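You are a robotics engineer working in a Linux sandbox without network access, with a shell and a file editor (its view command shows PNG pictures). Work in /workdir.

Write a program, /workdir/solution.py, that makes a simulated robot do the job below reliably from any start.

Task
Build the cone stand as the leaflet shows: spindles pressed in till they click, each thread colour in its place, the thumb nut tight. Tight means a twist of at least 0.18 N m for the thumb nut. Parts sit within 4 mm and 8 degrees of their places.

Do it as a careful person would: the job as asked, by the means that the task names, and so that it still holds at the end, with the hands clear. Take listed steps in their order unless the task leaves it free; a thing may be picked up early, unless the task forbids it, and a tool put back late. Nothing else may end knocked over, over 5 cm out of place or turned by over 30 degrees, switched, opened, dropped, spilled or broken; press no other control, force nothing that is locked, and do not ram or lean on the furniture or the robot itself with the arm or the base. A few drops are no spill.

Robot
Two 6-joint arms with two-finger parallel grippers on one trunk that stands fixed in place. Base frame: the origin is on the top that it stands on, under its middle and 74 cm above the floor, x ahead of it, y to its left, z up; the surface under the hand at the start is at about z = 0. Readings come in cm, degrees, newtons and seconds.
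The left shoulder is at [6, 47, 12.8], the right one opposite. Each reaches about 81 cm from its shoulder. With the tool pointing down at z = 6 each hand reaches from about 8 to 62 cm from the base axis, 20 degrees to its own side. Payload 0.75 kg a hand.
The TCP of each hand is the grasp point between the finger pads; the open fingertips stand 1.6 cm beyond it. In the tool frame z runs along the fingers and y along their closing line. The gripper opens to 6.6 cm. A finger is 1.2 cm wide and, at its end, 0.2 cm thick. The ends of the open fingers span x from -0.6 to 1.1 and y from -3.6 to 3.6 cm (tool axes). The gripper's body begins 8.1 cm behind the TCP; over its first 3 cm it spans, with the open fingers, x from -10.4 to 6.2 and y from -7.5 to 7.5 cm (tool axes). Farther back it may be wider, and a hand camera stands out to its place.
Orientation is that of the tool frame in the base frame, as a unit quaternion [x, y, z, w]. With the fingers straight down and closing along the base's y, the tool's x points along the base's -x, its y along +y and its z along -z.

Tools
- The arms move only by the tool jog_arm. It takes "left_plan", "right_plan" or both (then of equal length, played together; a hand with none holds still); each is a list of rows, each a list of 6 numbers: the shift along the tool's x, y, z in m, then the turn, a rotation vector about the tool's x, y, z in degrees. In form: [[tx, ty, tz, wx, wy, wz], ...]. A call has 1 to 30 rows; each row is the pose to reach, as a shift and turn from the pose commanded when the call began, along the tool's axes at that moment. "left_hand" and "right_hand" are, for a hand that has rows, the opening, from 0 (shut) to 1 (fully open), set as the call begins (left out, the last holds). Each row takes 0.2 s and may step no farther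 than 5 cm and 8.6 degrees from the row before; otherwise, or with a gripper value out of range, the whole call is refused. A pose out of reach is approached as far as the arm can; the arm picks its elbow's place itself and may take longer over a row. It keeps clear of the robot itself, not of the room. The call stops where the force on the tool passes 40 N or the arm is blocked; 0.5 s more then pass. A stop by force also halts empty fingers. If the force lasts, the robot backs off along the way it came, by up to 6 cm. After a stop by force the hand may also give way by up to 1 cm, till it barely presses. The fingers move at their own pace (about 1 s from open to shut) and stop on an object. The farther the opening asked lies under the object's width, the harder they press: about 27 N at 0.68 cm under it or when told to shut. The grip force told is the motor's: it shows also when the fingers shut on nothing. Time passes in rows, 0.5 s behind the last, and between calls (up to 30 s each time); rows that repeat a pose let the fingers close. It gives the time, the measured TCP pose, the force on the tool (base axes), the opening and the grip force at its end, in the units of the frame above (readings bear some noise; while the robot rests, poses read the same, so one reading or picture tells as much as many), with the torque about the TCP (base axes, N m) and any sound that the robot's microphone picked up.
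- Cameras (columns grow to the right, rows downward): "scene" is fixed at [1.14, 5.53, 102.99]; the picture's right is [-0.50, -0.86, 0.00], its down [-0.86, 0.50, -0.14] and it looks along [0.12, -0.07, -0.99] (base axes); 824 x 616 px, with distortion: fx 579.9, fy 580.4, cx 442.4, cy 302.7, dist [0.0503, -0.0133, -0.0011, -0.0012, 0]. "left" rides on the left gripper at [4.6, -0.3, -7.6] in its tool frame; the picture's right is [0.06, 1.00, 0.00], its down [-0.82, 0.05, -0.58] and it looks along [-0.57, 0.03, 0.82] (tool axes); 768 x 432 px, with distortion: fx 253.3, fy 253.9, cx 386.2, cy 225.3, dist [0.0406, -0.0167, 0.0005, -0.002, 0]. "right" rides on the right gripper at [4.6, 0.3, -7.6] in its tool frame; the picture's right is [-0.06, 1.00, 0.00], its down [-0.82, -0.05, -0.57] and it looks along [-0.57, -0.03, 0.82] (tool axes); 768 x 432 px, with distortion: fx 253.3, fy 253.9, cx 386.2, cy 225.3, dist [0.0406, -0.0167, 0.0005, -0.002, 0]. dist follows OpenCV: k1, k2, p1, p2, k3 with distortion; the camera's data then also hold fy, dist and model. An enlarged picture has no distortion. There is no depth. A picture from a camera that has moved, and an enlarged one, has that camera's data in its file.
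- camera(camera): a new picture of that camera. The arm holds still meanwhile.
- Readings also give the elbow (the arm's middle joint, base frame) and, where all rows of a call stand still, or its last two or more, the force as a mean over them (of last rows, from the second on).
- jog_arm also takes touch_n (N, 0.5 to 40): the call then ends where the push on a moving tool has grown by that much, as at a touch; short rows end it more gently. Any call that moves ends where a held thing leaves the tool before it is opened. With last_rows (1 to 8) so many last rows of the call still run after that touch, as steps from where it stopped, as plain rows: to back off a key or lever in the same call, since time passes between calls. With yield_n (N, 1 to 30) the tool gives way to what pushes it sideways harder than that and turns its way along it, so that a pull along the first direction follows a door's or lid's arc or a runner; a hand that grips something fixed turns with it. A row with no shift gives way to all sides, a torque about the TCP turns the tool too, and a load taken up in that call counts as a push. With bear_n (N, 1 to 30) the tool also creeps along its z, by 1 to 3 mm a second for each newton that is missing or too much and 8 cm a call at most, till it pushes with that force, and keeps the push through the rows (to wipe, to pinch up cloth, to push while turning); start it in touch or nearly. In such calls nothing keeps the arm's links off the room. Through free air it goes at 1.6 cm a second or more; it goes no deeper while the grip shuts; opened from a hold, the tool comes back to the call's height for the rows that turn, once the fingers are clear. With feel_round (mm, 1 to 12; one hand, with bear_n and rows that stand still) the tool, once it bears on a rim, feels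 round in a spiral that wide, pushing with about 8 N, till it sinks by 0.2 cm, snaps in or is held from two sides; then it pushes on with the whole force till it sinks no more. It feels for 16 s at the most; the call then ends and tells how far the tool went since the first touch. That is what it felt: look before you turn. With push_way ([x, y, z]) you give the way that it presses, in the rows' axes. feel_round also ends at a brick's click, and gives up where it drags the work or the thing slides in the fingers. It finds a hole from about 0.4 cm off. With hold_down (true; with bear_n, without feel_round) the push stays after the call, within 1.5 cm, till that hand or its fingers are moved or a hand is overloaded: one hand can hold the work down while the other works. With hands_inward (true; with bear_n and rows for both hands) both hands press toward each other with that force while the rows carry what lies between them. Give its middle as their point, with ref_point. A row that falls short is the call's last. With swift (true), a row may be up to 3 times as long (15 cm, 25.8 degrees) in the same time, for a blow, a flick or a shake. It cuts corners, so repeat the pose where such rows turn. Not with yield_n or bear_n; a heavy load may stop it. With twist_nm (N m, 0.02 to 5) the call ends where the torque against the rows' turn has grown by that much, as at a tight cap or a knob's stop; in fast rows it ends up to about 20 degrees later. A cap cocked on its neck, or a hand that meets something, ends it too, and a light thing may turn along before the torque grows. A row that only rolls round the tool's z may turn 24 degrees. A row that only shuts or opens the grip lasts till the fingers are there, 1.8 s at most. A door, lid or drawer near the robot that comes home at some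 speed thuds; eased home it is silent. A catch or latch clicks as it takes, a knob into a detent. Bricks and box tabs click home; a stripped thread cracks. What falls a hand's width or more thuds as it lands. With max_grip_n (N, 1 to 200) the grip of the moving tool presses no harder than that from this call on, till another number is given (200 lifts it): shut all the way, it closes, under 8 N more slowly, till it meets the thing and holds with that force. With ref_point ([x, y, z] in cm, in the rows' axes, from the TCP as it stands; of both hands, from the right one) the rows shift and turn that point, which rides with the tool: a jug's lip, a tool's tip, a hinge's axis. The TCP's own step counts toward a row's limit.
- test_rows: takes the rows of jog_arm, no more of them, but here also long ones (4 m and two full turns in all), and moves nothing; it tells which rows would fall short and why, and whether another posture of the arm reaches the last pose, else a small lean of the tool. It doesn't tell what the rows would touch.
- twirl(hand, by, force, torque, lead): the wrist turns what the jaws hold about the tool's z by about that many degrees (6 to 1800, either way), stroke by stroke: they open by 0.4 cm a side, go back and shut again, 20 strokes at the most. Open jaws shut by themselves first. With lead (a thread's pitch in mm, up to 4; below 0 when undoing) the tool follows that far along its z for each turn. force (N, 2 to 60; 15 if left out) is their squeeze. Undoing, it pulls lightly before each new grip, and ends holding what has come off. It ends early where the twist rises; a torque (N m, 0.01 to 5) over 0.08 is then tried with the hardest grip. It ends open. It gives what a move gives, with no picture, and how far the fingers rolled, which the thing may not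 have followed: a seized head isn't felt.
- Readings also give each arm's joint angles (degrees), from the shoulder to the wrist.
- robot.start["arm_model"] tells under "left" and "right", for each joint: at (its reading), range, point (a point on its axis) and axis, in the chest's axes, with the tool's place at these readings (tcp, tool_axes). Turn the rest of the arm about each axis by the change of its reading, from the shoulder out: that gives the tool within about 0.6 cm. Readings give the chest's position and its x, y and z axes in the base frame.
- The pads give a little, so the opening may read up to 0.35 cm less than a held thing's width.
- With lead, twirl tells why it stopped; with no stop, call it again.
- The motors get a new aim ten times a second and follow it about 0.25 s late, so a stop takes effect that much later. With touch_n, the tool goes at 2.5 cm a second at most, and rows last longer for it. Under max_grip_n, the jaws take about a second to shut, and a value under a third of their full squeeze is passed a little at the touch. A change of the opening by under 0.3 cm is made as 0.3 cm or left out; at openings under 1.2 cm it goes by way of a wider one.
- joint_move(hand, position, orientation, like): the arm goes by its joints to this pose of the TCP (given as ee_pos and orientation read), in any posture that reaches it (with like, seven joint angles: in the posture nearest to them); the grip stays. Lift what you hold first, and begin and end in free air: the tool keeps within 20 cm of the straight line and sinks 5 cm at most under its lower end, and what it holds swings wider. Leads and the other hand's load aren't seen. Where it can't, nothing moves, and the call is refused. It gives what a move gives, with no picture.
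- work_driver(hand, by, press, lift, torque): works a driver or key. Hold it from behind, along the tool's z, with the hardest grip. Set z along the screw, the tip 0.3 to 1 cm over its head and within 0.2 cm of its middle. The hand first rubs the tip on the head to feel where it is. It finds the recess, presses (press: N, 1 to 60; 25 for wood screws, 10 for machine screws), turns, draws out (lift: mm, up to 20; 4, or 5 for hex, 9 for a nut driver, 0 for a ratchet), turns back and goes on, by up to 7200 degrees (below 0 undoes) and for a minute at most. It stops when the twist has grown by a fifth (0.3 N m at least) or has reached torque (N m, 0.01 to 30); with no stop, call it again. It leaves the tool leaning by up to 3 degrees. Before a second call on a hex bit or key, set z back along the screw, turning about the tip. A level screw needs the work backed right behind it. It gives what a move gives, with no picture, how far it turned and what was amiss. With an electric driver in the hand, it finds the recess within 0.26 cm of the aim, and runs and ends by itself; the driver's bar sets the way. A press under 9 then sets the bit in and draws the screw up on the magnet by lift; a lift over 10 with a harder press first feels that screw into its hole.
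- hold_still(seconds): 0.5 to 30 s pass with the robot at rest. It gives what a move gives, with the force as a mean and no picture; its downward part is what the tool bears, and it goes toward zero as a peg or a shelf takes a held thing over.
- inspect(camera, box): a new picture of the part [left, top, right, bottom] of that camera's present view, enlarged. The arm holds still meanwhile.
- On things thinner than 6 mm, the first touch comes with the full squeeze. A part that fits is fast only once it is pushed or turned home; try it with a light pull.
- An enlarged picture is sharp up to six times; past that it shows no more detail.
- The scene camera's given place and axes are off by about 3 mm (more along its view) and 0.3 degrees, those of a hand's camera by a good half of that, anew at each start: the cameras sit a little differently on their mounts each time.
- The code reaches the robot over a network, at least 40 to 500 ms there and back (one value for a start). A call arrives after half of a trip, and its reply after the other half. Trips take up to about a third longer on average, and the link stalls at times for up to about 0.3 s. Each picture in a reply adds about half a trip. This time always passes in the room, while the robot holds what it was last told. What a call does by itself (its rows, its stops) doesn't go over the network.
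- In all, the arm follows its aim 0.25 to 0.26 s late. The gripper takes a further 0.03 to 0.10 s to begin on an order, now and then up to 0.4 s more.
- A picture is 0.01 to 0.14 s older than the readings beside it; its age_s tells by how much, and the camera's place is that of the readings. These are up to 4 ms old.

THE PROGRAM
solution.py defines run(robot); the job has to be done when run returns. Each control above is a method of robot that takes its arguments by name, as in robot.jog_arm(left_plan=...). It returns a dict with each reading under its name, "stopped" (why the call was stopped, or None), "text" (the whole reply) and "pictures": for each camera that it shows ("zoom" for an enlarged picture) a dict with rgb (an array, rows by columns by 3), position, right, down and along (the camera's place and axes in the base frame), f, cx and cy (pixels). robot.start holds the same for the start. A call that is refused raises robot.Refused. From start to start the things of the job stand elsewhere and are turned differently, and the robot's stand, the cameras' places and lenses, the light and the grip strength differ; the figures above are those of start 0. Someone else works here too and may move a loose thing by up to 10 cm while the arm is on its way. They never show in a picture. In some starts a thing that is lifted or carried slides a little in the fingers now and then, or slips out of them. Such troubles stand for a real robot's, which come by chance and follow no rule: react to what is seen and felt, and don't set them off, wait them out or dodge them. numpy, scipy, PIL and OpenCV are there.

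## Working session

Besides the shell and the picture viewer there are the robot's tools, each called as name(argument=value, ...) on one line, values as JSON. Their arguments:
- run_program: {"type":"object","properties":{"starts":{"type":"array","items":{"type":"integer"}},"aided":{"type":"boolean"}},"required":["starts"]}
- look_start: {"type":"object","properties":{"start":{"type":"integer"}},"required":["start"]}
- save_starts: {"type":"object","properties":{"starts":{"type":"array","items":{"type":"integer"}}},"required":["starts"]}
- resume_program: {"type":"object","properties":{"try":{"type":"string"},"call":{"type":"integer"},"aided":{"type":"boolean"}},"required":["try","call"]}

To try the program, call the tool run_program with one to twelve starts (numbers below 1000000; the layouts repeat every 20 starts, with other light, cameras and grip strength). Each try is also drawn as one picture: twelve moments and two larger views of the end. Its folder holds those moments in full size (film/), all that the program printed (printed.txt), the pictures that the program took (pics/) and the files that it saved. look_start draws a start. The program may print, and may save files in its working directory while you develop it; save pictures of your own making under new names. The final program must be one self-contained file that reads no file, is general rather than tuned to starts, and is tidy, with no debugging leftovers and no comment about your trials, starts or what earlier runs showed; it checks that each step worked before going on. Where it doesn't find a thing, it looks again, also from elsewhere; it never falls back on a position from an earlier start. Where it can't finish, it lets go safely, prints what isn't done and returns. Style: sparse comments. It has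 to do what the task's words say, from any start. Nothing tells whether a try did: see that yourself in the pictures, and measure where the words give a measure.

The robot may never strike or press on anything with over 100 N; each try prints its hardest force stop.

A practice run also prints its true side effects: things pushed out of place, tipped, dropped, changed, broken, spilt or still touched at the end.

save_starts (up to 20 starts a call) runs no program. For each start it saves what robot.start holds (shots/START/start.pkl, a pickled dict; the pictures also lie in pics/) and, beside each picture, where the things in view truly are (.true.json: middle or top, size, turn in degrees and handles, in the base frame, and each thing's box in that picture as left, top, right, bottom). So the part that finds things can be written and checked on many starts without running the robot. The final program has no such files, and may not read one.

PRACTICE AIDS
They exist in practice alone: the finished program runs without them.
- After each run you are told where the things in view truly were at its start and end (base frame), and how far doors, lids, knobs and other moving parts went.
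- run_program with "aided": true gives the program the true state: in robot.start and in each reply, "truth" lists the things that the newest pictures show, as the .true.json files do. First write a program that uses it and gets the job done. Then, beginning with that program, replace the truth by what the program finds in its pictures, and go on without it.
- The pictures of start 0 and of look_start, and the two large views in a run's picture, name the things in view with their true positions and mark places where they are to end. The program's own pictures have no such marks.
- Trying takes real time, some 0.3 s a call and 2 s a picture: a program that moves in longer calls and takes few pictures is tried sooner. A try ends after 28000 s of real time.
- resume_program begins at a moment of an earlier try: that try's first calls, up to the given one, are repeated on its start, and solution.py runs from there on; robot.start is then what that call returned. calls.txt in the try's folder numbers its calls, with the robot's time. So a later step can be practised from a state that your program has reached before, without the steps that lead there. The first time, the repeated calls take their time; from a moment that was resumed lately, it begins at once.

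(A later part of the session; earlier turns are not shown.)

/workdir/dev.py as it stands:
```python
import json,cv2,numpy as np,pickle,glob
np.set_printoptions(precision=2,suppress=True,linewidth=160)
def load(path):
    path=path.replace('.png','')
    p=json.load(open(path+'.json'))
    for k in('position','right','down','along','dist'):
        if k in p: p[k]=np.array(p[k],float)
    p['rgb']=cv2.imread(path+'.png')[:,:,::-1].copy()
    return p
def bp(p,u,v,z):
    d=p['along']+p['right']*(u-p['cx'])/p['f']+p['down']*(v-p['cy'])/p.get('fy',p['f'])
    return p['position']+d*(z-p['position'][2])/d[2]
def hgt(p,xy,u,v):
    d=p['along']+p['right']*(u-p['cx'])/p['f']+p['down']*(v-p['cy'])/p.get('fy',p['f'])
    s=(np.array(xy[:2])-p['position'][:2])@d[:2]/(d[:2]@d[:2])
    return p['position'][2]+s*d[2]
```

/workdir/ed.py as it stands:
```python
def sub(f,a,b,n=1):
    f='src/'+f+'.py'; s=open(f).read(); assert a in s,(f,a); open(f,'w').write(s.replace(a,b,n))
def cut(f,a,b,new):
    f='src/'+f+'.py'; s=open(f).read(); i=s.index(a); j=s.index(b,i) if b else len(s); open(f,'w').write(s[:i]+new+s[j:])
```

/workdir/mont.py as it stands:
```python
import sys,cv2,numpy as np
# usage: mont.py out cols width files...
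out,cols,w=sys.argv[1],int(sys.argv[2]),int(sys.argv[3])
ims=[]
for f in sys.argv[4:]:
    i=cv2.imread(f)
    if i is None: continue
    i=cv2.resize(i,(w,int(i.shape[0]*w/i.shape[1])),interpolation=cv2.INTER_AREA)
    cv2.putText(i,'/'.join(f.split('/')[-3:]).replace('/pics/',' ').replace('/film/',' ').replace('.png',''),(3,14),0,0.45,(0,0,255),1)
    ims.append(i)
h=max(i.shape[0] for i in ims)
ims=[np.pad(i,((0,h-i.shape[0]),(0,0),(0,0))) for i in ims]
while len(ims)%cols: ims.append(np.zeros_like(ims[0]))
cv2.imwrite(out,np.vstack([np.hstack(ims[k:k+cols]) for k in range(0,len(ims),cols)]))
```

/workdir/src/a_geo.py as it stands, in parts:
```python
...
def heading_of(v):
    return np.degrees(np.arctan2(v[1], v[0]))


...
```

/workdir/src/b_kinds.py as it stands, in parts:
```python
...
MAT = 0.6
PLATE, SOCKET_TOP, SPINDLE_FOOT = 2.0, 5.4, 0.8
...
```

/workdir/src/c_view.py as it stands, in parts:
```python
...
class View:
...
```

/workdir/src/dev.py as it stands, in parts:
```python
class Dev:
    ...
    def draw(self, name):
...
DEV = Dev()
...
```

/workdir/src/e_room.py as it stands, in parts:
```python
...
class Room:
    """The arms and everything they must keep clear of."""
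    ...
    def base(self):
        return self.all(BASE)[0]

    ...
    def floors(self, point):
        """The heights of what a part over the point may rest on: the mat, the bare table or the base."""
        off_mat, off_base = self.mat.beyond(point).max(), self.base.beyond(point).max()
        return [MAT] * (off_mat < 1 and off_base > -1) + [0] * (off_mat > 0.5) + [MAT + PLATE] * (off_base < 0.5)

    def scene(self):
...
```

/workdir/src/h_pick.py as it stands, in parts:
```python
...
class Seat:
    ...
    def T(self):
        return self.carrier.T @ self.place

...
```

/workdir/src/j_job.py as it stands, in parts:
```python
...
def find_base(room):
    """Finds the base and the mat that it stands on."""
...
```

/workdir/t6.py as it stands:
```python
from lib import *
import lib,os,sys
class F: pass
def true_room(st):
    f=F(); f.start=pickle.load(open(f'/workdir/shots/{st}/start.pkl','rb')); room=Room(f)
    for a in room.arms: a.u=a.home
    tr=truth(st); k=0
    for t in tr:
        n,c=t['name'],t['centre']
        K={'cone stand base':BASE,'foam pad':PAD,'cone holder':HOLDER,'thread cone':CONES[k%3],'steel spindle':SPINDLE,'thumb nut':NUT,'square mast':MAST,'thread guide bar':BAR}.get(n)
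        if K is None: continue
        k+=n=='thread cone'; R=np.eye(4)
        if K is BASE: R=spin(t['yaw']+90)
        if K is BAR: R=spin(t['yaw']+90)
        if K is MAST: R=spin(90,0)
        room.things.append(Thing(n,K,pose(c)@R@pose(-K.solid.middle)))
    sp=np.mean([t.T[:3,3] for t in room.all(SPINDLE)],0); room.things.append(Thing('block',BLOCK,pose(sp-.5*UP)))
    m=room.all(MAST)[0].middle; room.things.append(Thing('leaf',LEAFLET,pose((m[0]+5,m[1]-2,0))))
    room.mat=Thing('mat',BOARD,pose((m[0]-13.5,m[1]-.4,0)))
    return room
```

```bash
cd /workdir && cat src/j_job.py src/dev.py; cat m_plain.py; cat build.py; cat mk.sh mn.sh
```

```text
# ---------------------------------------------------------------- the thumb nut

THREAD, PITCH = 0.75, 0.1  # how far the nut has to be screwed down, and how far it goes in a turn
TIGHT = 0.22


def strokes_for(room, nut, at):
    """The arm and the grip that turn the nut farthest in one stroke, with the first and the last angle."""
    cloud, best = room.cloud(but=[nut]), (np.inf,)
    for arm, grip in product(room.arms, grips(NUT)):
        costs = []
        for angle in range(0, 360, 10):
            T = at(grip, angle, THREAD)
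            cost = max(arm.strain(T), arm.strain(T @ pose((0, 0, -3))) - 4)
            costs.append(cost if cost < 4 and room.clearance(arm, arm.joints_for(T), 3.9, cloud) > 0.2 else np.inf)
        for first, length in product(range(36), range(3, 16)):
            cost = grip.cost + max(costs[k % 36] for k in range(first, first + length + 1)) - length
            if cost < best[0]:
                best = cost, arm, grip, 10 * (first + length), 10 * first
    if best[0] == np.inf:
        raise Trouble('the thumb nut is out of reach')
    return best[1:]


def tighten(room, seat):
    """Screws the nut down, stroke by stroke, till the twist ends two strokes in a row."""
    nut, axis = room.all(NUT)[0], Seat(seat.carrier, pose(TENON * UP), 1.0)

    def at(grip, angle, height):
        return axis.above(pose(axis.T[:3, 3], room.base.T) @ spin(angle) @ grip.T, height)

    def arc(begin, end, step):
        return [arm.joints_for(at(grip, angle, height)) for angle in np.linspace(begin, end, int(abs(end - begin) / step) + 2)[1:]]

    arm, grip, first, last = strokes_for(room, nut, at)
    DEV.note('strokes', arm.name, angle_of(grip.T[:3, 2], -UP), first, last)  #dev
    room.travel(arm, at(grip, first, axis.height_of(nut)) @ pose((0, 0, -3)), 3.9)
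    measure(room, arm, axis)
    height, stops, squeeze = axis.height_of(nut), 0, 15
    arm.slide(at(grip, first, height), 0.7)
    for stroke in range(int(2.2 * 360 * THREAD / PITCH / (first - last))):
        if stroke % 3 == 0 or height < 0.2 or stops:
            share = measure(room, arm, axis, min(stops, 1))[nut]
            height = max(axis.height_of(nut), 0) if share > 0.4 else height
            DEV.note('  nut', share, axis.height_of(nut))  #dev
        if stops >= 2 and height < 0.25:
            DEV.nut_test(room, arm, at, grip, first, height)  #dev
            return arm.slide(arm.tool @ pose((0, 0, -3)), 1.0)
        arm.trim(at(grip, first, height), PINCH, 0.15, 1)
        arm.jaws(0, max_grip_n=squeeze)
        if not 2 < arm.gap < 3:
            arm.jaws(3.9)
            raise Trouble('the fingers missed the thumb nut')
        path = arc(first, last, 8 if height > 0.15 else 5)
        stopped = arm.play(path + path[-1:], twist_nm=TIGHT)
        angle = first - (first - last) * (norm(np.array(path) - arm.u, axis=1).argmin() + 1) / len(path)
        stops = stops + 1 if stopped else 0
        DEV.nut(arm, 'stroke %d %.0f %s' % (stroke, first - angle, stopped))  #dev
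        squeeze += 2 * (height < 0.05 and not stopped)
        height = max(height - PITCH * (first - angle) / 360, 0)
        arm.play([arm.u] * 3 + arc(angle, first, 8), 3.9)
    raise Trouble('the thumb nut does not get tight')


# ---------------------------------------------------------------- the job

def find_base(room):
    """Finds the base and the mat that it stands on."""
    room.things, room.mat = [], None
    for least, swings in product((0.78, 0.6), ((0, 0), (70, 0), (-35, 30))):
        for arm, swing in zip(room.arms, swings):
            room.travel(arm, arm.home + swing * np.eye(6)[0], WIDEST)
        view = room.scene()
        if not survey(room, [view], least, least < 0.7, PARTS[:1]):
            break
    else:
        raise Trouble('the base is not to be seen')
    shift = (MAT - room.base.T[2, 3]) * UP
    room.scene_shift, view.T, room.base.T = room.scene_shift + shift, pose(shift) @ view.T, pose(shift) @ room.base.T
    survey(room, [view], 0.65, parts=PARTS[:2])
    guess = pose(room.base.middle * (1, 1, 0))
    guess = likeliest(scan(view, BOARD, [guess], 18, 0.8) + [(0.1, guess)])[1]
    room.mat = Thing('mat', BOARD, refine(view, BOARD, guess, room.screens(), 0.01, 0.01, (1.2, 0.8, 0.5, 0.3))[1])
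    room.arms[1].leeway = LEEWAY + np.clip(1.5 - room.mat.middle[1], 0, 4)  # the farther the mat lies toward the wall, the farther that is
    return view


def get_ready(room):
    """Calibrates both arms and finds all parts."""
    views = [find_base(room)]
    survey(room, views, 0.8)
    for arm in room.arms:
        views += calibrate(room, arm)[:2]
        room.park(arm)
    shift = np.mean([arm.shift for arm in room.arms], 0) * (1, 1, 0)
    room.scene_shift = room.scene_shift - shift
    for arm in room.arms:
        arm.shift = arm.shift - shift
    for item in room.things + views + [room.mat]:
        item.T = pose(-shift) @ item.T
    missing = survey(room, views[1:], 0.8)
    for arm in room.arms:
        for view in overview(room, arm) if missing else ():
            views.append(view)
            missing = survey(room, [view], 0.8)
            if not missing:
                break
        room.park(arm)
    missing = missing and survey(room, views, 0.62) and survey(room, views, 0.6, True)
    if set(missing) - {'leaflet'}:
        raise Trouble('this is not to be seen: ' + ', '.join(missing))


def empty_hands(room):
    for arm in room.arms:
        if arm.held:
            set_down(room, arm, free_places(room, arm.held))


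def put_aside(room, thing, place):
    DEV.note('stopover', thing.name, place and put(place.place, thing.kind.solid.middle), place and heading_of(place.T[:3, 0]))  #dev
    arm = place and pick(room, [thing], place)
    if not arm:
        room.misses.append((thing.kind, thing.middle))
        raise Lost(thing)
    set_down(room, arm, [place] + free_places(room, thing))


def fetch(room, things, seat):
    """Takes one of the things, by way of a stopover on the mat if no grip suits both its place and its seat."""
    empty_hands(room)
    for _ in range(3):
        refresh(room, room.scene())
        arm = pick(room, things, seat)
        if arm:
            return arm
        put_aside(room, things[0], stopover(room, things[0], seat))
    raise Trouble('no grip suits the %s' % things[0].name)


def make_room(room, to_come):
    """Lays the long parts out anew that no grip would suit once the steps before theirs are done."""
    empty_hands(room)
    later = {}
    for _, kind, seat, _ in to_come:
        thing = next(thing for thing in room.loose(kind) if thing not in later)
        with supposing(later):
            easy = kind not in (MAST, BAR) or plan(room, [thing], seat, 8)[1]
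            seated = seat.T
        place = not easy and stopover(room, thing, seat, later)
        if place:
            put_aside(room, thing, place)
        later[thing] = seated


def recover(room, trouble):
    for arm in room.arms:
        withdraw(room, arm)
    if isinstance(trouble, Lost):
        look_again(room, trouble.thing)
    elif isinstance(trouble, Unfit):
        empty_hands(room)
    else:
        for arm in sorted(room.arms, key=lambda arm: bool(arm.held)):
            room.park(arm)


def persist(room, task, tries=8):
    """Does the task, and takes it up again after a mishap."""
    trouble = None
    for _ in range(tries):
        try:
            if trouble:
                recover(room, trouble)
            return task()
        except Trouble as error:
            trouble = error
            DEV.trouble(room, error)  #dev
    raise trouble


def fit(room, kind, seat, how):
    """Fits a part of that kind; after a mishap it goes on with the same part."""
    things, arm = room.loose(kind), None

    def task():
        nonlocal things, arm
        if not (arm and (arm.held or things[0].carrier)):
            arm = None
            arm = fetch(room, things, seat)
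            things, arm.clicked = [arm.held], False
        part = things[0]
        try:
            if arm.held:
                how(room, arm, seat)
                let_go(arm)
        except Lost as lost:
            if lost.thing is not part or norm((part.T - seat.T)[:2, 3]) > 3:
                raise
            arm.jaws(min(arm.width + 1.1, WIDEST))
        confirm(room, arm, part, seat)
        if kind is SPINDLE and not arm.clicked:
            part.T, part.carrier = raised(part.T, 0.5), None
            raise Trouble('the spindle has not clicked')

    persist(room, task)


def press_in(room, arm, seat):
    insertion = enter(room, arm, seat, [(seat.entry, 0.22)])
    for most in (20, 26, 32):
        insertion.press(np.linspace(6, most, 4), seat.entry + 0.5)
        DEV.note('CLICK', arm.clicked)  #dev
        if arm.clicked:
            return
        arm.relax()
        if not insertion.is_in(0.22):
            raise Trouble('the spindle is not in its hole')
    arm.clicked = insertion.height < 0.1 - seat.entry


def slide_on(room, arm, seat):
    insertion = enter(room, arm, seat, [(seat.entry, min(0.7, seat.entry / 2))])
    insertion.sink(seat.entry - insertion.drop, 1.2)


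def seat_bar(room, arm, seat):
    insertion = enter(room, arm, seat, [(seat.entry, 0.6), (TENON - SHAFT, 0.5)])
    insertion.sink(insertion.mouth - 0.1)


def on_spindle(room, hole, height):
    """The seat on the hole's spindle at that height over the base's foot."""
    spindle = min(room.all(SPINDLE), key=lambda thing: norm(thing.T[:3, 3] - put(room.base.T, (*hole, 0))))
    return Seat(spindle, pose((0, 0, height - SPINDLE_FOOT)), SPINDLE_FOOT + 8.5 - height, (0.3, 1.2, 2.2))


def steps(room):
    """The leaflet's steps: what each is called, the kind of part, its seat and the way to fit it."""
    base, mast = room.base, room.all(MAST)[0]
    for hole in sorted(HOLES, key=lambda hole: put(base.T, (*hole, 0))[1]):
        yield 'spindles', SPINDLE, Seat(base, pose((*hole, SPINDLE_FOOT)), PLATE - SPINDLE_FOOT), press_in
    for name, kinds, height in (('foam pads', [PAD] * 3, PLATE), ('cone holders', [HOLDER] * 3, PLATE + 1), ('cones', CONES, PLATE + 1)):
        for k in (1, 0, 2):
            yield name, kinds[k], on_spindle(room, HOLES[k], height), slide_on
    yield 'mast', MAST, Seat(base, pose((*SOCKET, PLATE)), SOCKET_TOP - PLATE), slide_on
    yield 'guide bar', BAR, Seat(mast, pose(SHAFT * UP), STUD - SHAFT), seat_bar
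    yield 'thumb nut', NUT, Seat(mast, pose((TENON + THREAD) * UP), STUD - TENON - THREAD), slide_on


def build(room, to_do):
    persist(room, lambda: get_ready(room), 3)
    DEV.stage(room, 'ready')  #dev
    for index, (name, kind, seat, how) in enumerate(steps(room)):
        if index < DEV.first: continue  #dev
        del to_do[:to_do.index(name)]
        if kind is CONES[1]:
            with suppress(Trouble):
                persist(room, lambda: make_room(room, list(steps(room))[index:]), 4)
        fit(room, kind, seat, how)
        DEV.stage(room, 'step%d' % index)  #dev
    persist(room, lambda: tighten(room, seat), 3)


def leave(room):
    """Puts down what is still held and takes the hands away."""
    for arm in room.arms:
        with suppress(Trouble):
            withdraw(room, arm)
    with suppress(Trouble):
        empty_hands(room)
    for arm in room.arms:
        with suppress(Trouble):
            room.park(arm)


def run(robot):
    room = Room(robot)
    to_do = ['spindles', 'foam pads', 'cone holders', 'cones', 'mast', 'guide bar', 'thumb nut']
    try:
        build(room, to_do)
        print('The cone stand is built.')
    except Trouble as trouble:
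        print('Stopped, as %s. Not done: %s.' % (trouble, ', '.join(to_do)))
    leave(room)
class Dev:
    first = 0; calls = 0; truth = []; now = 0
    def stage(self, room, tag):
        dev_save(room, tag); self.troubles = max(self.troubles - 1, 0)
    def trouble(self, room, error):
        self.note('TROUBLE', repr(error)[:150], 'call', self.calls); dev_truth('trouble', [getattr(error, 'thing', Thing('none', 0, 0)).name])
        self.troubles += 1
        assert self.troubles < self.most
    def nut(self, arm, tag):
        o = []
        for t in arm.reply.get('truth') or []:
            if t['name'] == 'thumb nut': o += [t['centre'], t['yaw']]
            if t['name'] in ('cone stand base', 'thread guide bar'): o += [t['name'][-3:], t['yaw'], t['tilt']]
        self.note(tag[:60], *o, 'Fz', arm.force[2], 'Tz', arm.reply[arm.name + '_ft_torque'][2], 'gap', arm.gap, arm.reply[arm.name + '_grasp_force'])
    def nut_test(self, *a): pass
    on = False; troubles = 0; most = 5; n = 0; log = []; tag = ''
    def overlay(self, links, D, matched, owner):
        self.last = (links, D, matched, owner)
    def draw(self, name):
        links, D, matched, owner = self.last; ims = {}
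        for k, (view, edges, place) in enumerate(links):
            im = ims.setdefault(id(view), view.rgb[:, :, ::-1].copy())
            if len(edges):
                for p, ok in zip(view.trace(place(D), edges)[0], matched[owner == k]):
                    cv2.circle(im, (int(p[0] * 16), int(p[1] * 16)), 20, (0, 200, 0) if ok else (0, 0, 255), -1, cv2.LINE_AA, 4)
        for j, im in enumerate(ims.values()):
            cv2.imwrite('%s_%d.jpg' % (name, j), im)
    def shot(self, tag):
        self.n += 1; self.draw('f%03d_%s' % (self.n, tag.replace(' ', '')))
    def note(self, *a):
        with open('notes.txt', 'a') as f:
            f.write(' '.join(np.array2string(np.asarray(x), precision=2, suppress_small=True, max_line_width=300) if isinstance(x, (np.ndarray, float, np.floating)) else str(x) for x in a) + '\n')
    def heard(self, arm):
        extra = [l for l in arm.reply['text'].split('\n') if not l.startswith(('left_', 'right_', 'time', 'chest')) and 'joints allow' not in l]
        if extra: self.note('  !!', arm.name, 'call', self.calls, ' / '.join(extra)[:200])
    def keep(self, name, x):
        import pickle
        with open(name + '.pkl', 'ab') as f: pickle.dump(x, f)
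DEV = Dev()
def dev_truth(tag, names=None):
    for t in DEV.truth:
        if 'foot_top_z' in t and (names is None or t['name'].split()[-1] in [n.split()[-1] for n in names]): DEV.note('   TRUE', tag, t['name'], t['centre'], t['yaw'], t['tilt'], t['foot_top_z'])
def dev_near(part):
    for t in DEV.truth:
        if 'foot_top_z' in t and t['name'].split()[-1] == part.name.split()[-1] and norm(np.array(t['centre'][:2]) - part.middle[:2]) < 5: DEV.note('   TRUE', t['name'], t['centre'], t['yaw'], t['tilt'], t['foot_top_z'])
def dev_say(arm, tag):
    DEV.note(' >', tag, 'tcp', arm.tool[:3, 3], 'tilt', angles(arm.tool @ spin(180, 1)), 'F', arm.force, 'gap', arm.gap)
KINDS = [BASE, SPINDLE, PAD, HOLDER, *CONES, MAST, BAR, NUT, BLOCK, LEAFLET]
def dev_save(room, tag):
    import pickle
    st = dict(things=[(t.name, KINDS.index(t.kind), t.T, room.things.index(t.carrier) if t.carrier else None) for t in room.things], scene=room.scene_shift, mat=room.mat.T,
              arms=[{**{k: getattr(a, k) for k in ('offsets', 'shift', 'fix', 'slack', 'grasp', 'width', 'mount', 'told_mount', 'u', 'gap', 'pushed', 'leeway')}, 'held': room.things.index(a.held) if a.held else None,
                     'lens': (a.lens.f, a.lens.centre, a.lens.distortion)} for a in room.arms], calls=DEV.calls)
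    pickle.dump(st, open('state_%s.pkl' % tag, 'wb')); DEV.note('STATE', tag, 'call', DEV.calls, 'time', DEV.now)
def dev_load(robot, st):
    start = dict(robot.start)
    if 'chest position' not in start: start['chest position'] = (0, 0, 12.8)
    pic = dict(rgb=np.zeros((432, 768, 3), np.uint8), right=(1, 0, 0), down=(0, 1, 0), along=(0, 0, 1), position=(0, 0, 0), f=1, cx=1, cy=1)
    start['pictures'] = dict(left=pic, right=pic)
    for h in ('left', 'right'):
        for k, v in (('_ee_pos', (30, 0, 20)), ('_orientation', (0, 1, 0, 0)), ('_finger_gap', 6.6), ('_contact_force', (0, 0, 0)), ('_grasp_force', 0)): start.setdefault(h + k, v)
    robot.start = start
    room = Room(robot); room.scene_shift = st['scene']; room.mat = Thing('mat', BOARD, st['mat'])
    room.things = [Thing(n, KINDS[k], T) for n, k, T, b in st['things']]
    for t, (n, k, T, b) in zip(room.things, st['things']): t.carrier = None if b is None else room.things[b]
    for a, d in zip(room.arms, st['arms']):
        d = dict(d); h = d.pop('held'); a.lens.f, a.lens.centre, a.lens.distortion = d.pop('lens')
        for k, v in d.items(): setattr(a, k, v)
        a.held = None if h is None else room.things[h]
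    DEV.calls = st['calls']
    return room
class Counted:
    def __init__(s, robot): s.r = robot; s.start = robot.start; s.Refused = robot.Refused; DEV.calls = 0
    def __getattr__(s, n):
        def call(**k):
            DEV.calls += 1; r = getattr(s.r, n)(**k); DEV.now = r.get('time', DEV.now); return r
        return call
def dev_guard(f):
    def run(robot):
        try: f(Counted(robot))
        except Exception as e:
            import traceback; DEV.note('CRASH', traceback.format_exc()); print('CRASH', repr(e)[:150])
    return run
run = dev_guard(run)
import sys,glob,re
# build.py [final] [main file]
final='final' in sys.argv
main=[a for a in sys.argv[1:] if a!='final']
s=''.join(open(f).read() for f in sorted(glob.glob('src/[a-y]_*.py')))
if final:
    s=''.join(l for l in s.splitlines(True) if '#dev' not in l).rstrip()+'\n'
else:
    s+='\n'+open('src/dev.py').read()+''.join('\n'+open(m).read() for m in main)
open('solution.py','w').write(s); compile(s,'solution.py','exec'); print(len(s.splitlines()),'lines')
#!/bin/bash
# mk.sh "0" "117 3:4" ... two at a time
printf '%s\n' "$@" | xargs -P2 -I{} bash -c 'a="{}"; s=${a%% *}; SHOT=$SHOT timeout 540 python3 mock.py $a > /tmp/o$s 2>&1'
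for a in "$@"; do s=${a%% *}; cut -c1-150 /tmp/o$s | head -12; grep -E 'TROUBLE|CRASH|stopover' /tmp/m$s/notes.txt | cut -c1-150; grep STATE /tmp/m$s/notes.txt | tail -1; done
#!/bin/bash
grep -v '!!' /tmp/m$1/notes.txt | sed -E 's/ +/ /g; s/\[ /[/g; s/ \]/]/g; s/([^0-9])0\.([0-9])/\1.\2/g'
```

```bash
cd /workdir && cat mock.py; cat t21.py; cat t25.py; cat lib.py | head -60; ls runs | tail -30
```

```text
# rough offline stand-in for the robot: flow checks only.  mock.py START [first step] [drop=N ...]
from t6 import *
import lib
Arm.aim=lambda s,u,slack:s.forward(u)
COL={'white':(215,210,200),'steel':(170,165,160),'black':(35,35,35),'red':(170,40,45),'yellow':(190,160,50),'blue':(45,70,150),'teal':(40,120,115),'wood':(190,140,80),'grey':(115,120,128)}
@lru_cache(None)
def faces(solid):
    o=[]
    for pl in solid.planes:
        pts=solid.corners[((solid.corners@pl[:,:3].T+pl[:,3]).max(1)<.01)]
        for p in np.unique(pl.round(3),axis=0):
            f=pts[abs(pts@p[:3]+p[3])<.03]
            if len(f)>2: o.append((p,f))
    return o
def disc(c,r): return (np.r_[0,0,1,-c[2]-.01],lathe((0,r))+c)
def sq(c,r): return (np.r_[0,0,1,-c[2]-.01],box((-r,r),(-r,r),(0,))+c)
DECAL={BASE:[disc(np.r_[h,PLATE],.55) for h in HOLES]+[sq(np.r_[SOCKET,SOCKET_TOP],.75)],PAD:[disc(UP,.6)],HOLDER:[disc(4.5*UP,.58)],NUT:[disc(1.5*UP,.41)],**{c:[disc(9.6*UP,.9)] for c in CONES}}
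class Mock:
    class Refused(Exception): pass
    def __init__(s,st,drops):
        s.w=true_room(st); s.st=pickle.load(open(f'/workdir/shots/{st}/start.pkl','rb')); s.t=0; s.drops=drops; s.picks=0; s.turned=0; s.rng=np.random.default_rng(st)
        for t in s.w.things:
            if t.kind is LEAFLET: t.T=pose((s.w.mat.middle[0]+20,s.w.mat.middle[1],0))
        s.A={a.name:a for a in s.w.arms}; s.C={}
        for a in s.w.arms: a.gap=6.6; s.C[a.name]=a.tool
        s.start=s.reply(); s.start['pictures']={n:s.pic(n) for n in ('left','right')}
    def reply(s,text='',stopped=None):
        r={'chest position':s.st['chest position'],'time':s.t,'text':text,'stopped':stopped}
        for n,a in s.A.items(): r.update({n+'_ee_pos':a.tool[:3,3],n+'_orientation':Rotation.from_matrix(a.tool[:3,:3]).as_quat(),n+'_finger_gap':a.gap,n+'_contact_force':(0,0,0),n+'_ft_torque':(0,0,0),n+'_grasp_force':0})
        return r
    def pic(s,n,b=None):
        p=dict(s.st['pictures'][n]); H,W=p['rgb'].shape[:2]; T=View(p).T
        if n!='scene': T=s.A[n].tool@s.mount(n)
        f,cx,cy=p['f'],p['cx'],p['cy']
        if b: k=W/(b[2]-b[0]); f,cx,cy=f*k,(cx-b[0])*k,(cy-b[1])*k
        im=np.full((H,W,3),(185,145,95),np.float32); Z=np.full((H,W),1e4,np.float32); X,Y=np.meshgrid((np.arange(W)-cx)/f,(np.arange(H)-cy)/f)
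        items=[(faces(t.kind.solid),t.T,(255,255,255) if t.kind is PAD else COL[t.kind.tone]) for t in s.w.things+[s.w.mat]]+[(DECAL[t.kind],t.T,(12,12,12)) for t in s.w.things if t.kind in DECAL]
        items+=[(faces(FING(round(a.gap,1))),a.tool,(25,25,25)) for a in s.w.arms]
        for fs,M,c in items:
            N=inv(T)@M
            for pl,pts in fs:
                P=put(N,pts); nn=N[:3,:3]@pl[:3]; d=pl[3]-nn@N[:3,3]
                if d<=0 or P[:,2].max()<.5: continue
                if P[:,2].min()<.5:
                    P=np.vstack([p_ for p_ in P if p_[2]>=.5]+[a+(b_-a)*(.5-a[2])/(b_[2]-a[2]) for a in P for b_ in P if a[2]<.5<b_[2]])
                uv=P[:,:2]/P[:,2:]*f+(cx,cy); lo=np.clip(uv.min(0),0,(W,H)).astype(int); hi=np.clip(uv.max(0)+2,0,(W,H)).astype(int)
                if (hi<=lo).any(): continue
                m=np.zeros((hi-lo)[::-1],np.uint8); cv2.fillConvexPoly(m,cv2.convexHull((np.clip(uv-lo,-3e4,3e4)*16).astype(np.int32)),1,8,4); sl=np.s_[lo[1]:hi[1],lo[0]:hi[0]]
                z=-d/np.minimum(nn[0]*X[sl]+nn[1]*Y[sl]+nn[2],-1e-4); m=(m>0)&(z<Z[sl]); Z[sl][m]=z[m]
                im[sl][m]=np.array(c)*(.72+.3*(M[:3,:3]@pl[:3])@unit((.5,.25,.8)))
        return dict(rgb=np.clip(im+s.rng.normal(0,1.5,im.shape),0,255).astype(np.uint8),position=T[:3,3],right=T[:3,0],down=T[:3,1],along=T[:3,2],f=f,cx=cx,cy=cy)
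    def mount(s,n): return s.A[n].mount
    def camera(s,camera): return {**s.reply(),'pictures':{camera:s.pic(camera)}}
    def inspect(s,camera,box): return {**s.reply(),'pictures':{'zoom':s.pic(camera,box)}}
    def seat(s,t):
        B=s.w.base.T; L=put(inv(B),t.T[:3,3]); K=t.kind
        z={SPINDLE:SPINDLE_FOOT,PAD:PLATE,MAST:PLATE,BAR:PLATE+SHAFT,NUT:PLATE+TENON+max(THREAD-s.turned/3600,0)}.get(K,PLATE+1)
        for h in ([SOCKET] if K in (MAST,BAR,NUT) else HOLES):
            if norm(L[:2]-h)<(.45 if L[2]>z+(3 if K is MAST else 1.1) else 1.3) and t.T[2,2]>.9: return put(B,(*h,z))
    def land(s,t):
        p=s.seat(t)
        if p is not None: t.T=pose(p,spin(heading_of(t.T[:3,0])))
        else: t.T=raised(t.T,MAT-t.corners[:,2].min())
    def jog_arm(s,left_plan=None,right_plan=None,left_hand=None,right_hand=None,twist_nm=None,**k):
        n='left' if left_plan else 'right'; rows=np.array(left_plan or right_plan); hand=left_hand if left_plan else right_hand; a=s.A[n]; s.t+=.2*len(rows)+1; text=''
        D=[nudge(r*(100,100,100,1,1,1)) for r in rows]
        for A,B in zip([np.eye(4)]+D,D):
            if norm(A[:3,3]-B[:3,3])>5 or norm(angles(inv(A)@B))>8.6: raise s.Refused('step')
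        if hand is not None:
            if hand==0 and not a.held:
                P=put(a.tool,PINCH); t=min((t for t in s.w.things if t.kind is not BASE),key=lambda t:t.kind.solid.distance(t.T,P[None])-(t.kind is NUT))
                a.gap=0
                if t.kind.solid.distance(t.T,P[None])<.7:
                    a.held,a.grasp=t,inv(t.T)@a.tool; s.picks+=1; s.moves=0
                    a.gap=min(grips(t.kind),key=lambda g:norm(put(g.T,PINCH)-put(a.grasp,PINCH))).width-.05
            elif hand>0:
                if a.held: s.land(a.held); a.held=None
                a.gap=hand*6.6
        C0=s.C[n]
        for d in D:
            old=a.tool; s.C[n]=C0@d; a.u=a.inverse(s.C[n]); a.follow(); t=a.held
            if t:
                p=s.seat(t); lift=p[2]-t.T[2,3] if p is not None else MAT-t.corners[:,2].min() if t.kind is not SPINDLE or t.T[2,2]<.9 else 0
                if lift>0:
                    a.u=a.inverse(raised(s.C[n],lift)); a.follow()
                    if t.kind is SPINDLE and p is not None: text='heard: click'
                if twist_nm:
                    s.turned-=angles(a.tool@inv(old))[2]
                    if s.turned>2700: s.C[n]=a.tool; return s.reply('','twist')
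                s.moves+=1
                if s.picks in s.drops and s.moves>s.drops[s.picks]:
                    del s.drops[s.picks]; a.held=None; a.gap=0; s.C[n]=a.tool
                    for _ in range(99):
                        P=t.middle+s.rng.normal(0,4,3); on=s.w.base.kind.solid.distance(s.w.base.T,(P*(1,1,0)+UP)[None])<-.5
                        t.T=resting(t.kind,P,s.rng.uniform(0,360),bool(t.kind.flanks) and t.kind is not NUT,MAT+PLATE*on)
                        if t.kind.solid.distance(t.T,s.w.cloud(but=[t])+(0,0,-.15))>.1: break
                    print('DROP',t.name,t.middle,t.T[:3,2],on); return s.reply('','the held thing left the tool')
            else:
                c=min(hand_solid(round(a.gap,1)).distance(a.tool,s.w.cloud()),9) if len(D)>6 and a.gap>0 else 9
                if c<-.3: print('HIT',n,round(c,1),a.tool[:3,3],DEV.calls)
        return s.reply(text)
@lru_cache(None)
def FING(gap): return Solid([(FINGER[:12]+(0,gap/2,0))*(1,side,1) for side in (-1,1)],9)
if __name__=='__main__':
    st=int(sys.argv[1]); m=Mock(st,{int(x.split(':')[0]):int(x.split(':')[1]) for x in sys.argv[2:]}); d='/tmp/m%d'%st; os.system('rm -rf %s; mkdir %s'%(d,d)); os.chdir(d)
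    lib.fit_fingers=lambda *a:None; DEV.shot=DEV.shot if os.environ.get('SHOT') else lambda *a:None; DEV.keep=lambda *a:None; t0=time.time()
    dev_guard(run)(m); print(st,'calls',DEV.calls,'sim %.0f cpu %.0f'%(m.t,time.time()-t0))
# offline: survey of the start pictures (or of a run's parked picture)
from t6 import *
from dev import load as pic
for a in sys.argv[1:]:
    st=int(a.split('start')[-1]); os.chdir('/workdir'); tr=true_room(st); TT=truth(st); f=F(); f.start=pickle.load(open(f'/workdir/shots/{st}/start.pkl','rb')); room=Room(f); p=f.start['pictures']['scene']
    if 'start' in a:
        p=pic('runs/%s/pics/'%a+sorted(x for x in os.listdir('runs/%s/pics'%a) if 'scene.png' in x)[1])
        for arm in room.arms: arm.u=arm.home
    os.chdir('/tmp/w'); room.travel=lambda *a:None; room.scene=lambda:View(p); t0=time.time()
    try: v=find_base(room)
    except Trouble as e: print(st,e); continue
    d0=(room.base.middle-tr.base.middle)
    o='%d base %s %.0f mat %s %.1f'%(st,d0[:2].round(1),norm(angles(room.base.T@inv(tr.base.T))),(room.mat.middle-d0)[:2].round(1),heading_of(room.mat.T[:3,0]))
    for least in (.8,.62):
        n=len(room.things); miss=survey(room,[v],least)
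        for t in room.things[n:]:
            if t.kind in (LEAFLET,BLOCK,SPINDLE): continue
            u=min((u for u in TT if u['name'].split()[-1]==t.name.split()[-1]),key=lambda u:norm(t.middle-u['centre'])); d=t.middle-d0-u['centre']; ti=angle_of(t.T[:3,2],UP)
            if norm(d[:2])>1.2: o+=' WRONG %s %.1f'%(t.name,norm(d))
            elif t.kind.round and (u['tilt']%180>3 or ti>4): o+=' %s %.0f/%d'%(t.name[-4:],ti,u['tilt'])
        o+=' | miss '+','.join(m.split()[0] if 'cone' in m and 'holder' not in m else m.split()[-1] for m in miss)
    print(o,'%.0fs'%(time.time()-t0),flush=True)
# recorded pictures of a run with the room as it then was
from t23 import *
import os,re
from dev import load as pic
NAMES={'cone stand base':BASE,'foam pad':PAD,'cone holder':HOLDER,'thread cone':CONES[0],'steel spindle':SPINDLE,'thumb nut':NUT,'square mast':MAST,'thread guide bar':BAR}
def frames(run,want=None):
    d='/workdir/runs/'+run; os.chdir('/workdir'); M=moves(run); cs=sorted(M)
    calls=[int(l.split()[0]) for l in open(d+'/calls.txt') if l.split()[0].isdigit() and l.split()[3] in('camera','inspect')]
    files=sorted((f for f in os.listdir(d+'/pics') if f.endswith('png') and not f.startswith('000')),key=lambda f:int(f.split('_')[0]))
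    S=sorted((pickle.load(open(d+'/'+f,'rb'))['calls'],f[6:-4]) for f in os.listdir(d) if f.startswith('state_'))
    for c,f in zip(calls,files):
        if c<S[0][0] or want and not want(c,f): continue
        os.chdir('/workdir'); room=load(run,[t for k,t in S if k<=c][-1]); r=M[max(k for k in cs if k<c)][-1]
        for a in room.arms: a.read(r); a.fix=np.eye(4)
        v=View(pic(d+'/pics/'+f)); arm=None
        if 'scene' in f: v.T=pose(room.scene_shift)@v.T
        else:
            arm=min(room.arms,key=lambda a:norm((a.forward(a.u)@a.told_mount-v.T)[:3,3])); arm.u=arm.inverse(v.T@inv(arm.told_mount))
            v.T,v.mount,v.hand=arm.tool@arm.mount,arm.mount,hand_solid(round(arm.gap,1))
        nxt=[k for k in cs if k>c]; tr=M[nxt[0]][-1].get('truth',[]) if nxt else []
        os.chdir('/tmp/w'); yield c,f,room,arm,v,tr
import glob,json,pickle,time
from dev import load
for _f in sorted(glob.glob('/workdir/src/[a-y]_*.py'))+['/workdir/src/dev.py']: exec(compile(open(_f).read(),_f,'exec'))
np.set_printoptions(precision=2,suppress=True,linewidth=170)
def truth(i):
    tr=json.load(open(f'shots/{i}/pics/000_scene.true.json')); return tr if isinstance(tr,list) else tr['things']
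def records(p):
    o=[]
    with open(p,'rb') as f:
        while True:
            try: o.append(pickle.load(f))
            except EOFError: return o
013_start19
014_start3
014_start5
015_start19
015_start3
015_start5
016_start19
016_start3
016_start5
017_start1
017_start14
017_start17
017_start19
018_start1
018_start14
018_start17
018_start19
020_start100
020_start101
020_start103
020_start104
020_start107
020_start110
020_start111
020_start112
020_start114
020_start117
020_start118
020_start119
021_start119
```

```bash
cd /workdir && python3 - <<'E'
from ed import *
sub('e_room',"""        return [MAT] * (off_mat < 1 and off_base > -1) + [0] * (off_mat > 0.5) + [MAT + PLATE] * (off_base < 0.5)
""","""        holds = {MAT: off_mat < 1 and off_base > -1, 0: off_mat > 0.5, MAT + PLATE: off_base < 0.5}
        return [height for height in holds if holds[height]]
""")
E
(python3 t21.py 100 101 102 103 104 105 106 107 108 109 020_start111 > /tmp/a1 2>&1 &  python3 t21.py 110 111 112 113 114 115 116 117 118 119 020_start107 020_start101 > /tmp/a2 2>&1; wait); cat /tmp/a1 /tmp/a2
```

```text
100 base [0.4 0.4] 0 mat [23.7 -1.5] -1.4  pad 11/12 | miss  | miss  7s
101 base [-0.2  0.2] 0 mat [29.2 -7.2] 0.1 lder 16/14 | miss bar,pad,holder,mast,nut | miss pad,nut 9s
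102 base [0.2 0.3] 0 mat [22.8 -2.2] 0.9  pad 4/9 lder 13/12 | miss pad,mast,nut | miss pad,mast,nut 9s
103 the base is not to be seen
104 base [-0.3 -0.1] 1 mat [33.2  2.1] -0.7 lder 13/13 | miss yellow,blue,pad,holder,mast,nut | miss yellow,blue,pad,nut 11s
105 base [ 0.5 -0.4] 0 mat [23.5  0.3] 0.2 lder 8/10 | miss blue,mast | miss blue 8s
106 base [-0.4 -0.5] 0 mat [24.1 -2.2] -0.1  pad 1/9 | miss pad,holder | miss pad,holder 10s
107 base [-0.6  0.4] 0 mat [23.6 -2.6] 0.4 | miss red,yellow,blue,pad,holder WRONG red cone 1.3 | miss yellow,blue,pad,holder 23s
108 base [0.  0.2] 0 mat [24.4 -2.3] -0.1  pad 4/8  pad 8/8 | miss leaflet,blue,holder,nut | miss leaflet 8s
109 base [-0.4 -0.3] 0 mat [24.3 -2.2] 0.1 cone 6/0  pad 8/10 | miss yellow,blue,pad,holder,mast,nut cone 6/0 cone 7/0 lder 12/15 | miss pad,nut 30s
111 base [-0.2 -0.6] 0 mat [23.7 -0.6] 0.9 cone 4/0 lder 13/14 lder 10/10 | miss block,yellow,blue,pad,mast WRONG blue cone 1.4 WRONG mast 1.3 | miss yellow 21s
110 base [-0.6 -0.5] 0 mat [34.2 -2.3] 0.0 lder 11/11 | miss red,yellow,blue,pad,mast,nut | miss red,yellow,blue,pad,nut 13s
111 base [-0.2 -0.6] 0 mat [23.7 -0.6] 0.9 cone 4/0 lder 13/14 lder 10/10 WRONG mast 1.4 | miss block,yellow,blue,pad | miss  19s
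112 base [-0.3 -0.1] 0 mat [32.4 -0.6] 1.5  pad 7/7 | miss yellow,blue,pad,mast,nut WRONG mast 20.6 | miss yellow,blue,pad,nut 11s
113 base [ 0.4 -0.2] 0 mat [24.2 -2.2] 0.2 WRONG blue cone 2.7  pad 7/10 | miss red,yellow,pad,holder,mast cone 7/0 lder 10/10 WRONG mast 18.7 | miss yellow,pad 21s
114 base [-0.4  0.3] 0 mat [28.3  3.8] 1.8 cone 8/11  pad 6/10 lder 9/12 | miss  | miss  8s
115 base [ 0.1 -0.1] 0 mat [24.2  2.8] -0.1 | miss leaflet,red,yellow,blue,pad,holder,nut WRONG blue cone 2.1 WRONG cone holder 49.2 WRONG thumb nut 32.9 | miss leaflet,yellow,pad 30s
116 base [ 0.2 -0.1] 0 mat [24.2 -2.1] -0.0 lder 14/16 | miss pad,holder,mast,nut | miss pad 9s
117 base [-0.9  0.8] 0 mat [29.1  2.9] -0.3 lder 12/13 | miss yellow,pad,holder,mast,nut | miss pad 12s
118 the base is not to be seen
119 base [-0.3 -0.3] 1 mat [29.2 -2.2] -0.5  pad 10/10  pad 12/13 | miss yellow,mast,nut | miss yellow,mast,nut 30s
107 base [-0.6  0.5] 0 mat [23.6 -2.6] 0.3 | miss red,yellow,blue,pad,holder WRONG red cone 1.4 | miss blue,pad,holder 21s
101 base [-0.2  0.2] 0 mat [29.2 -7.2] 0.1 lder 16/14 | miss bar,holder,mast | miss  9s
```

```bash
cd /workdir && cat > t26.py <<'E'
from t6 import *
from dev import load as pic
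ims=[]
for a in sys.argv[1:]:
    st=int(a.split('start')[-1]); os.chdir('/workdir'); f=F(); f.start=pickle.load(open(f'/workdir/shots/{st}/start.pkl','rb')); room=Room(f); p=f.start['pictures']['scene']
    if 'start' in a:
        p=pic('runs/%s/pics/'%a+sorted(x for x in os.listdir('runs/%s/pics'%a) if 'scene.png' in x)[0])
        for arm in room.arms: arm.u=arm.home
    os.chdir('/tmp/w'); room.travel=lambda *a:None; room.scene=lambda:View(p)
    try: v=find_base(room)
    except Trouble as e: print(st,e); continue
    print(st,room.mat.middle,heading_of(room.mat.T[:3,0]),DEV.last[2].mean(),room.base.middle)
    DEV.draw('mat%d'%st)
E
python3 t26.py 020_start100 020_start111 020_start112 020_start114 020_start103 020_start118; python3 mont.py /tmp/w/m.jpg 3 620 /tmp/w/mat{100,111,112,114,103,118}_0.jpg; grep -n "mat" t6.py | head
```

```text
100 [24.1  -1.12  0.3 ] -1.359589951894178 0.9375 [26.13 -1.22  3.3 ]
111 [23.49 -1.25  0.3 ] 0.912769311098997 0.7843137254901961 [25.68 -1.33  3.3 ]
112 [32.13 -0.7   0.3 ] 1.4950652124506694 0.65625 [34.2  -0.58  3.3 ]
114 [27.89  4.06  0.3 ] 1.814326631326866 0.8671875 [29.96  4.08  3.3 ]
103 the base is not to be seen
118 [24.92 -1.12  0.3 ] 0.12134099958964013 0.6732673267326733 [26.78 -0.9   3.3 ]
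19:    room.mat=Thing('mat',BOARD,pose((m[0]-13.5,m[1]-.4,0)))[ WARN:0@0.034] global loadsave.cpp:275 findDecoder imread_('/tmp/w/mat103_0.jpg'): can't open/read file: check file path/integrity
```

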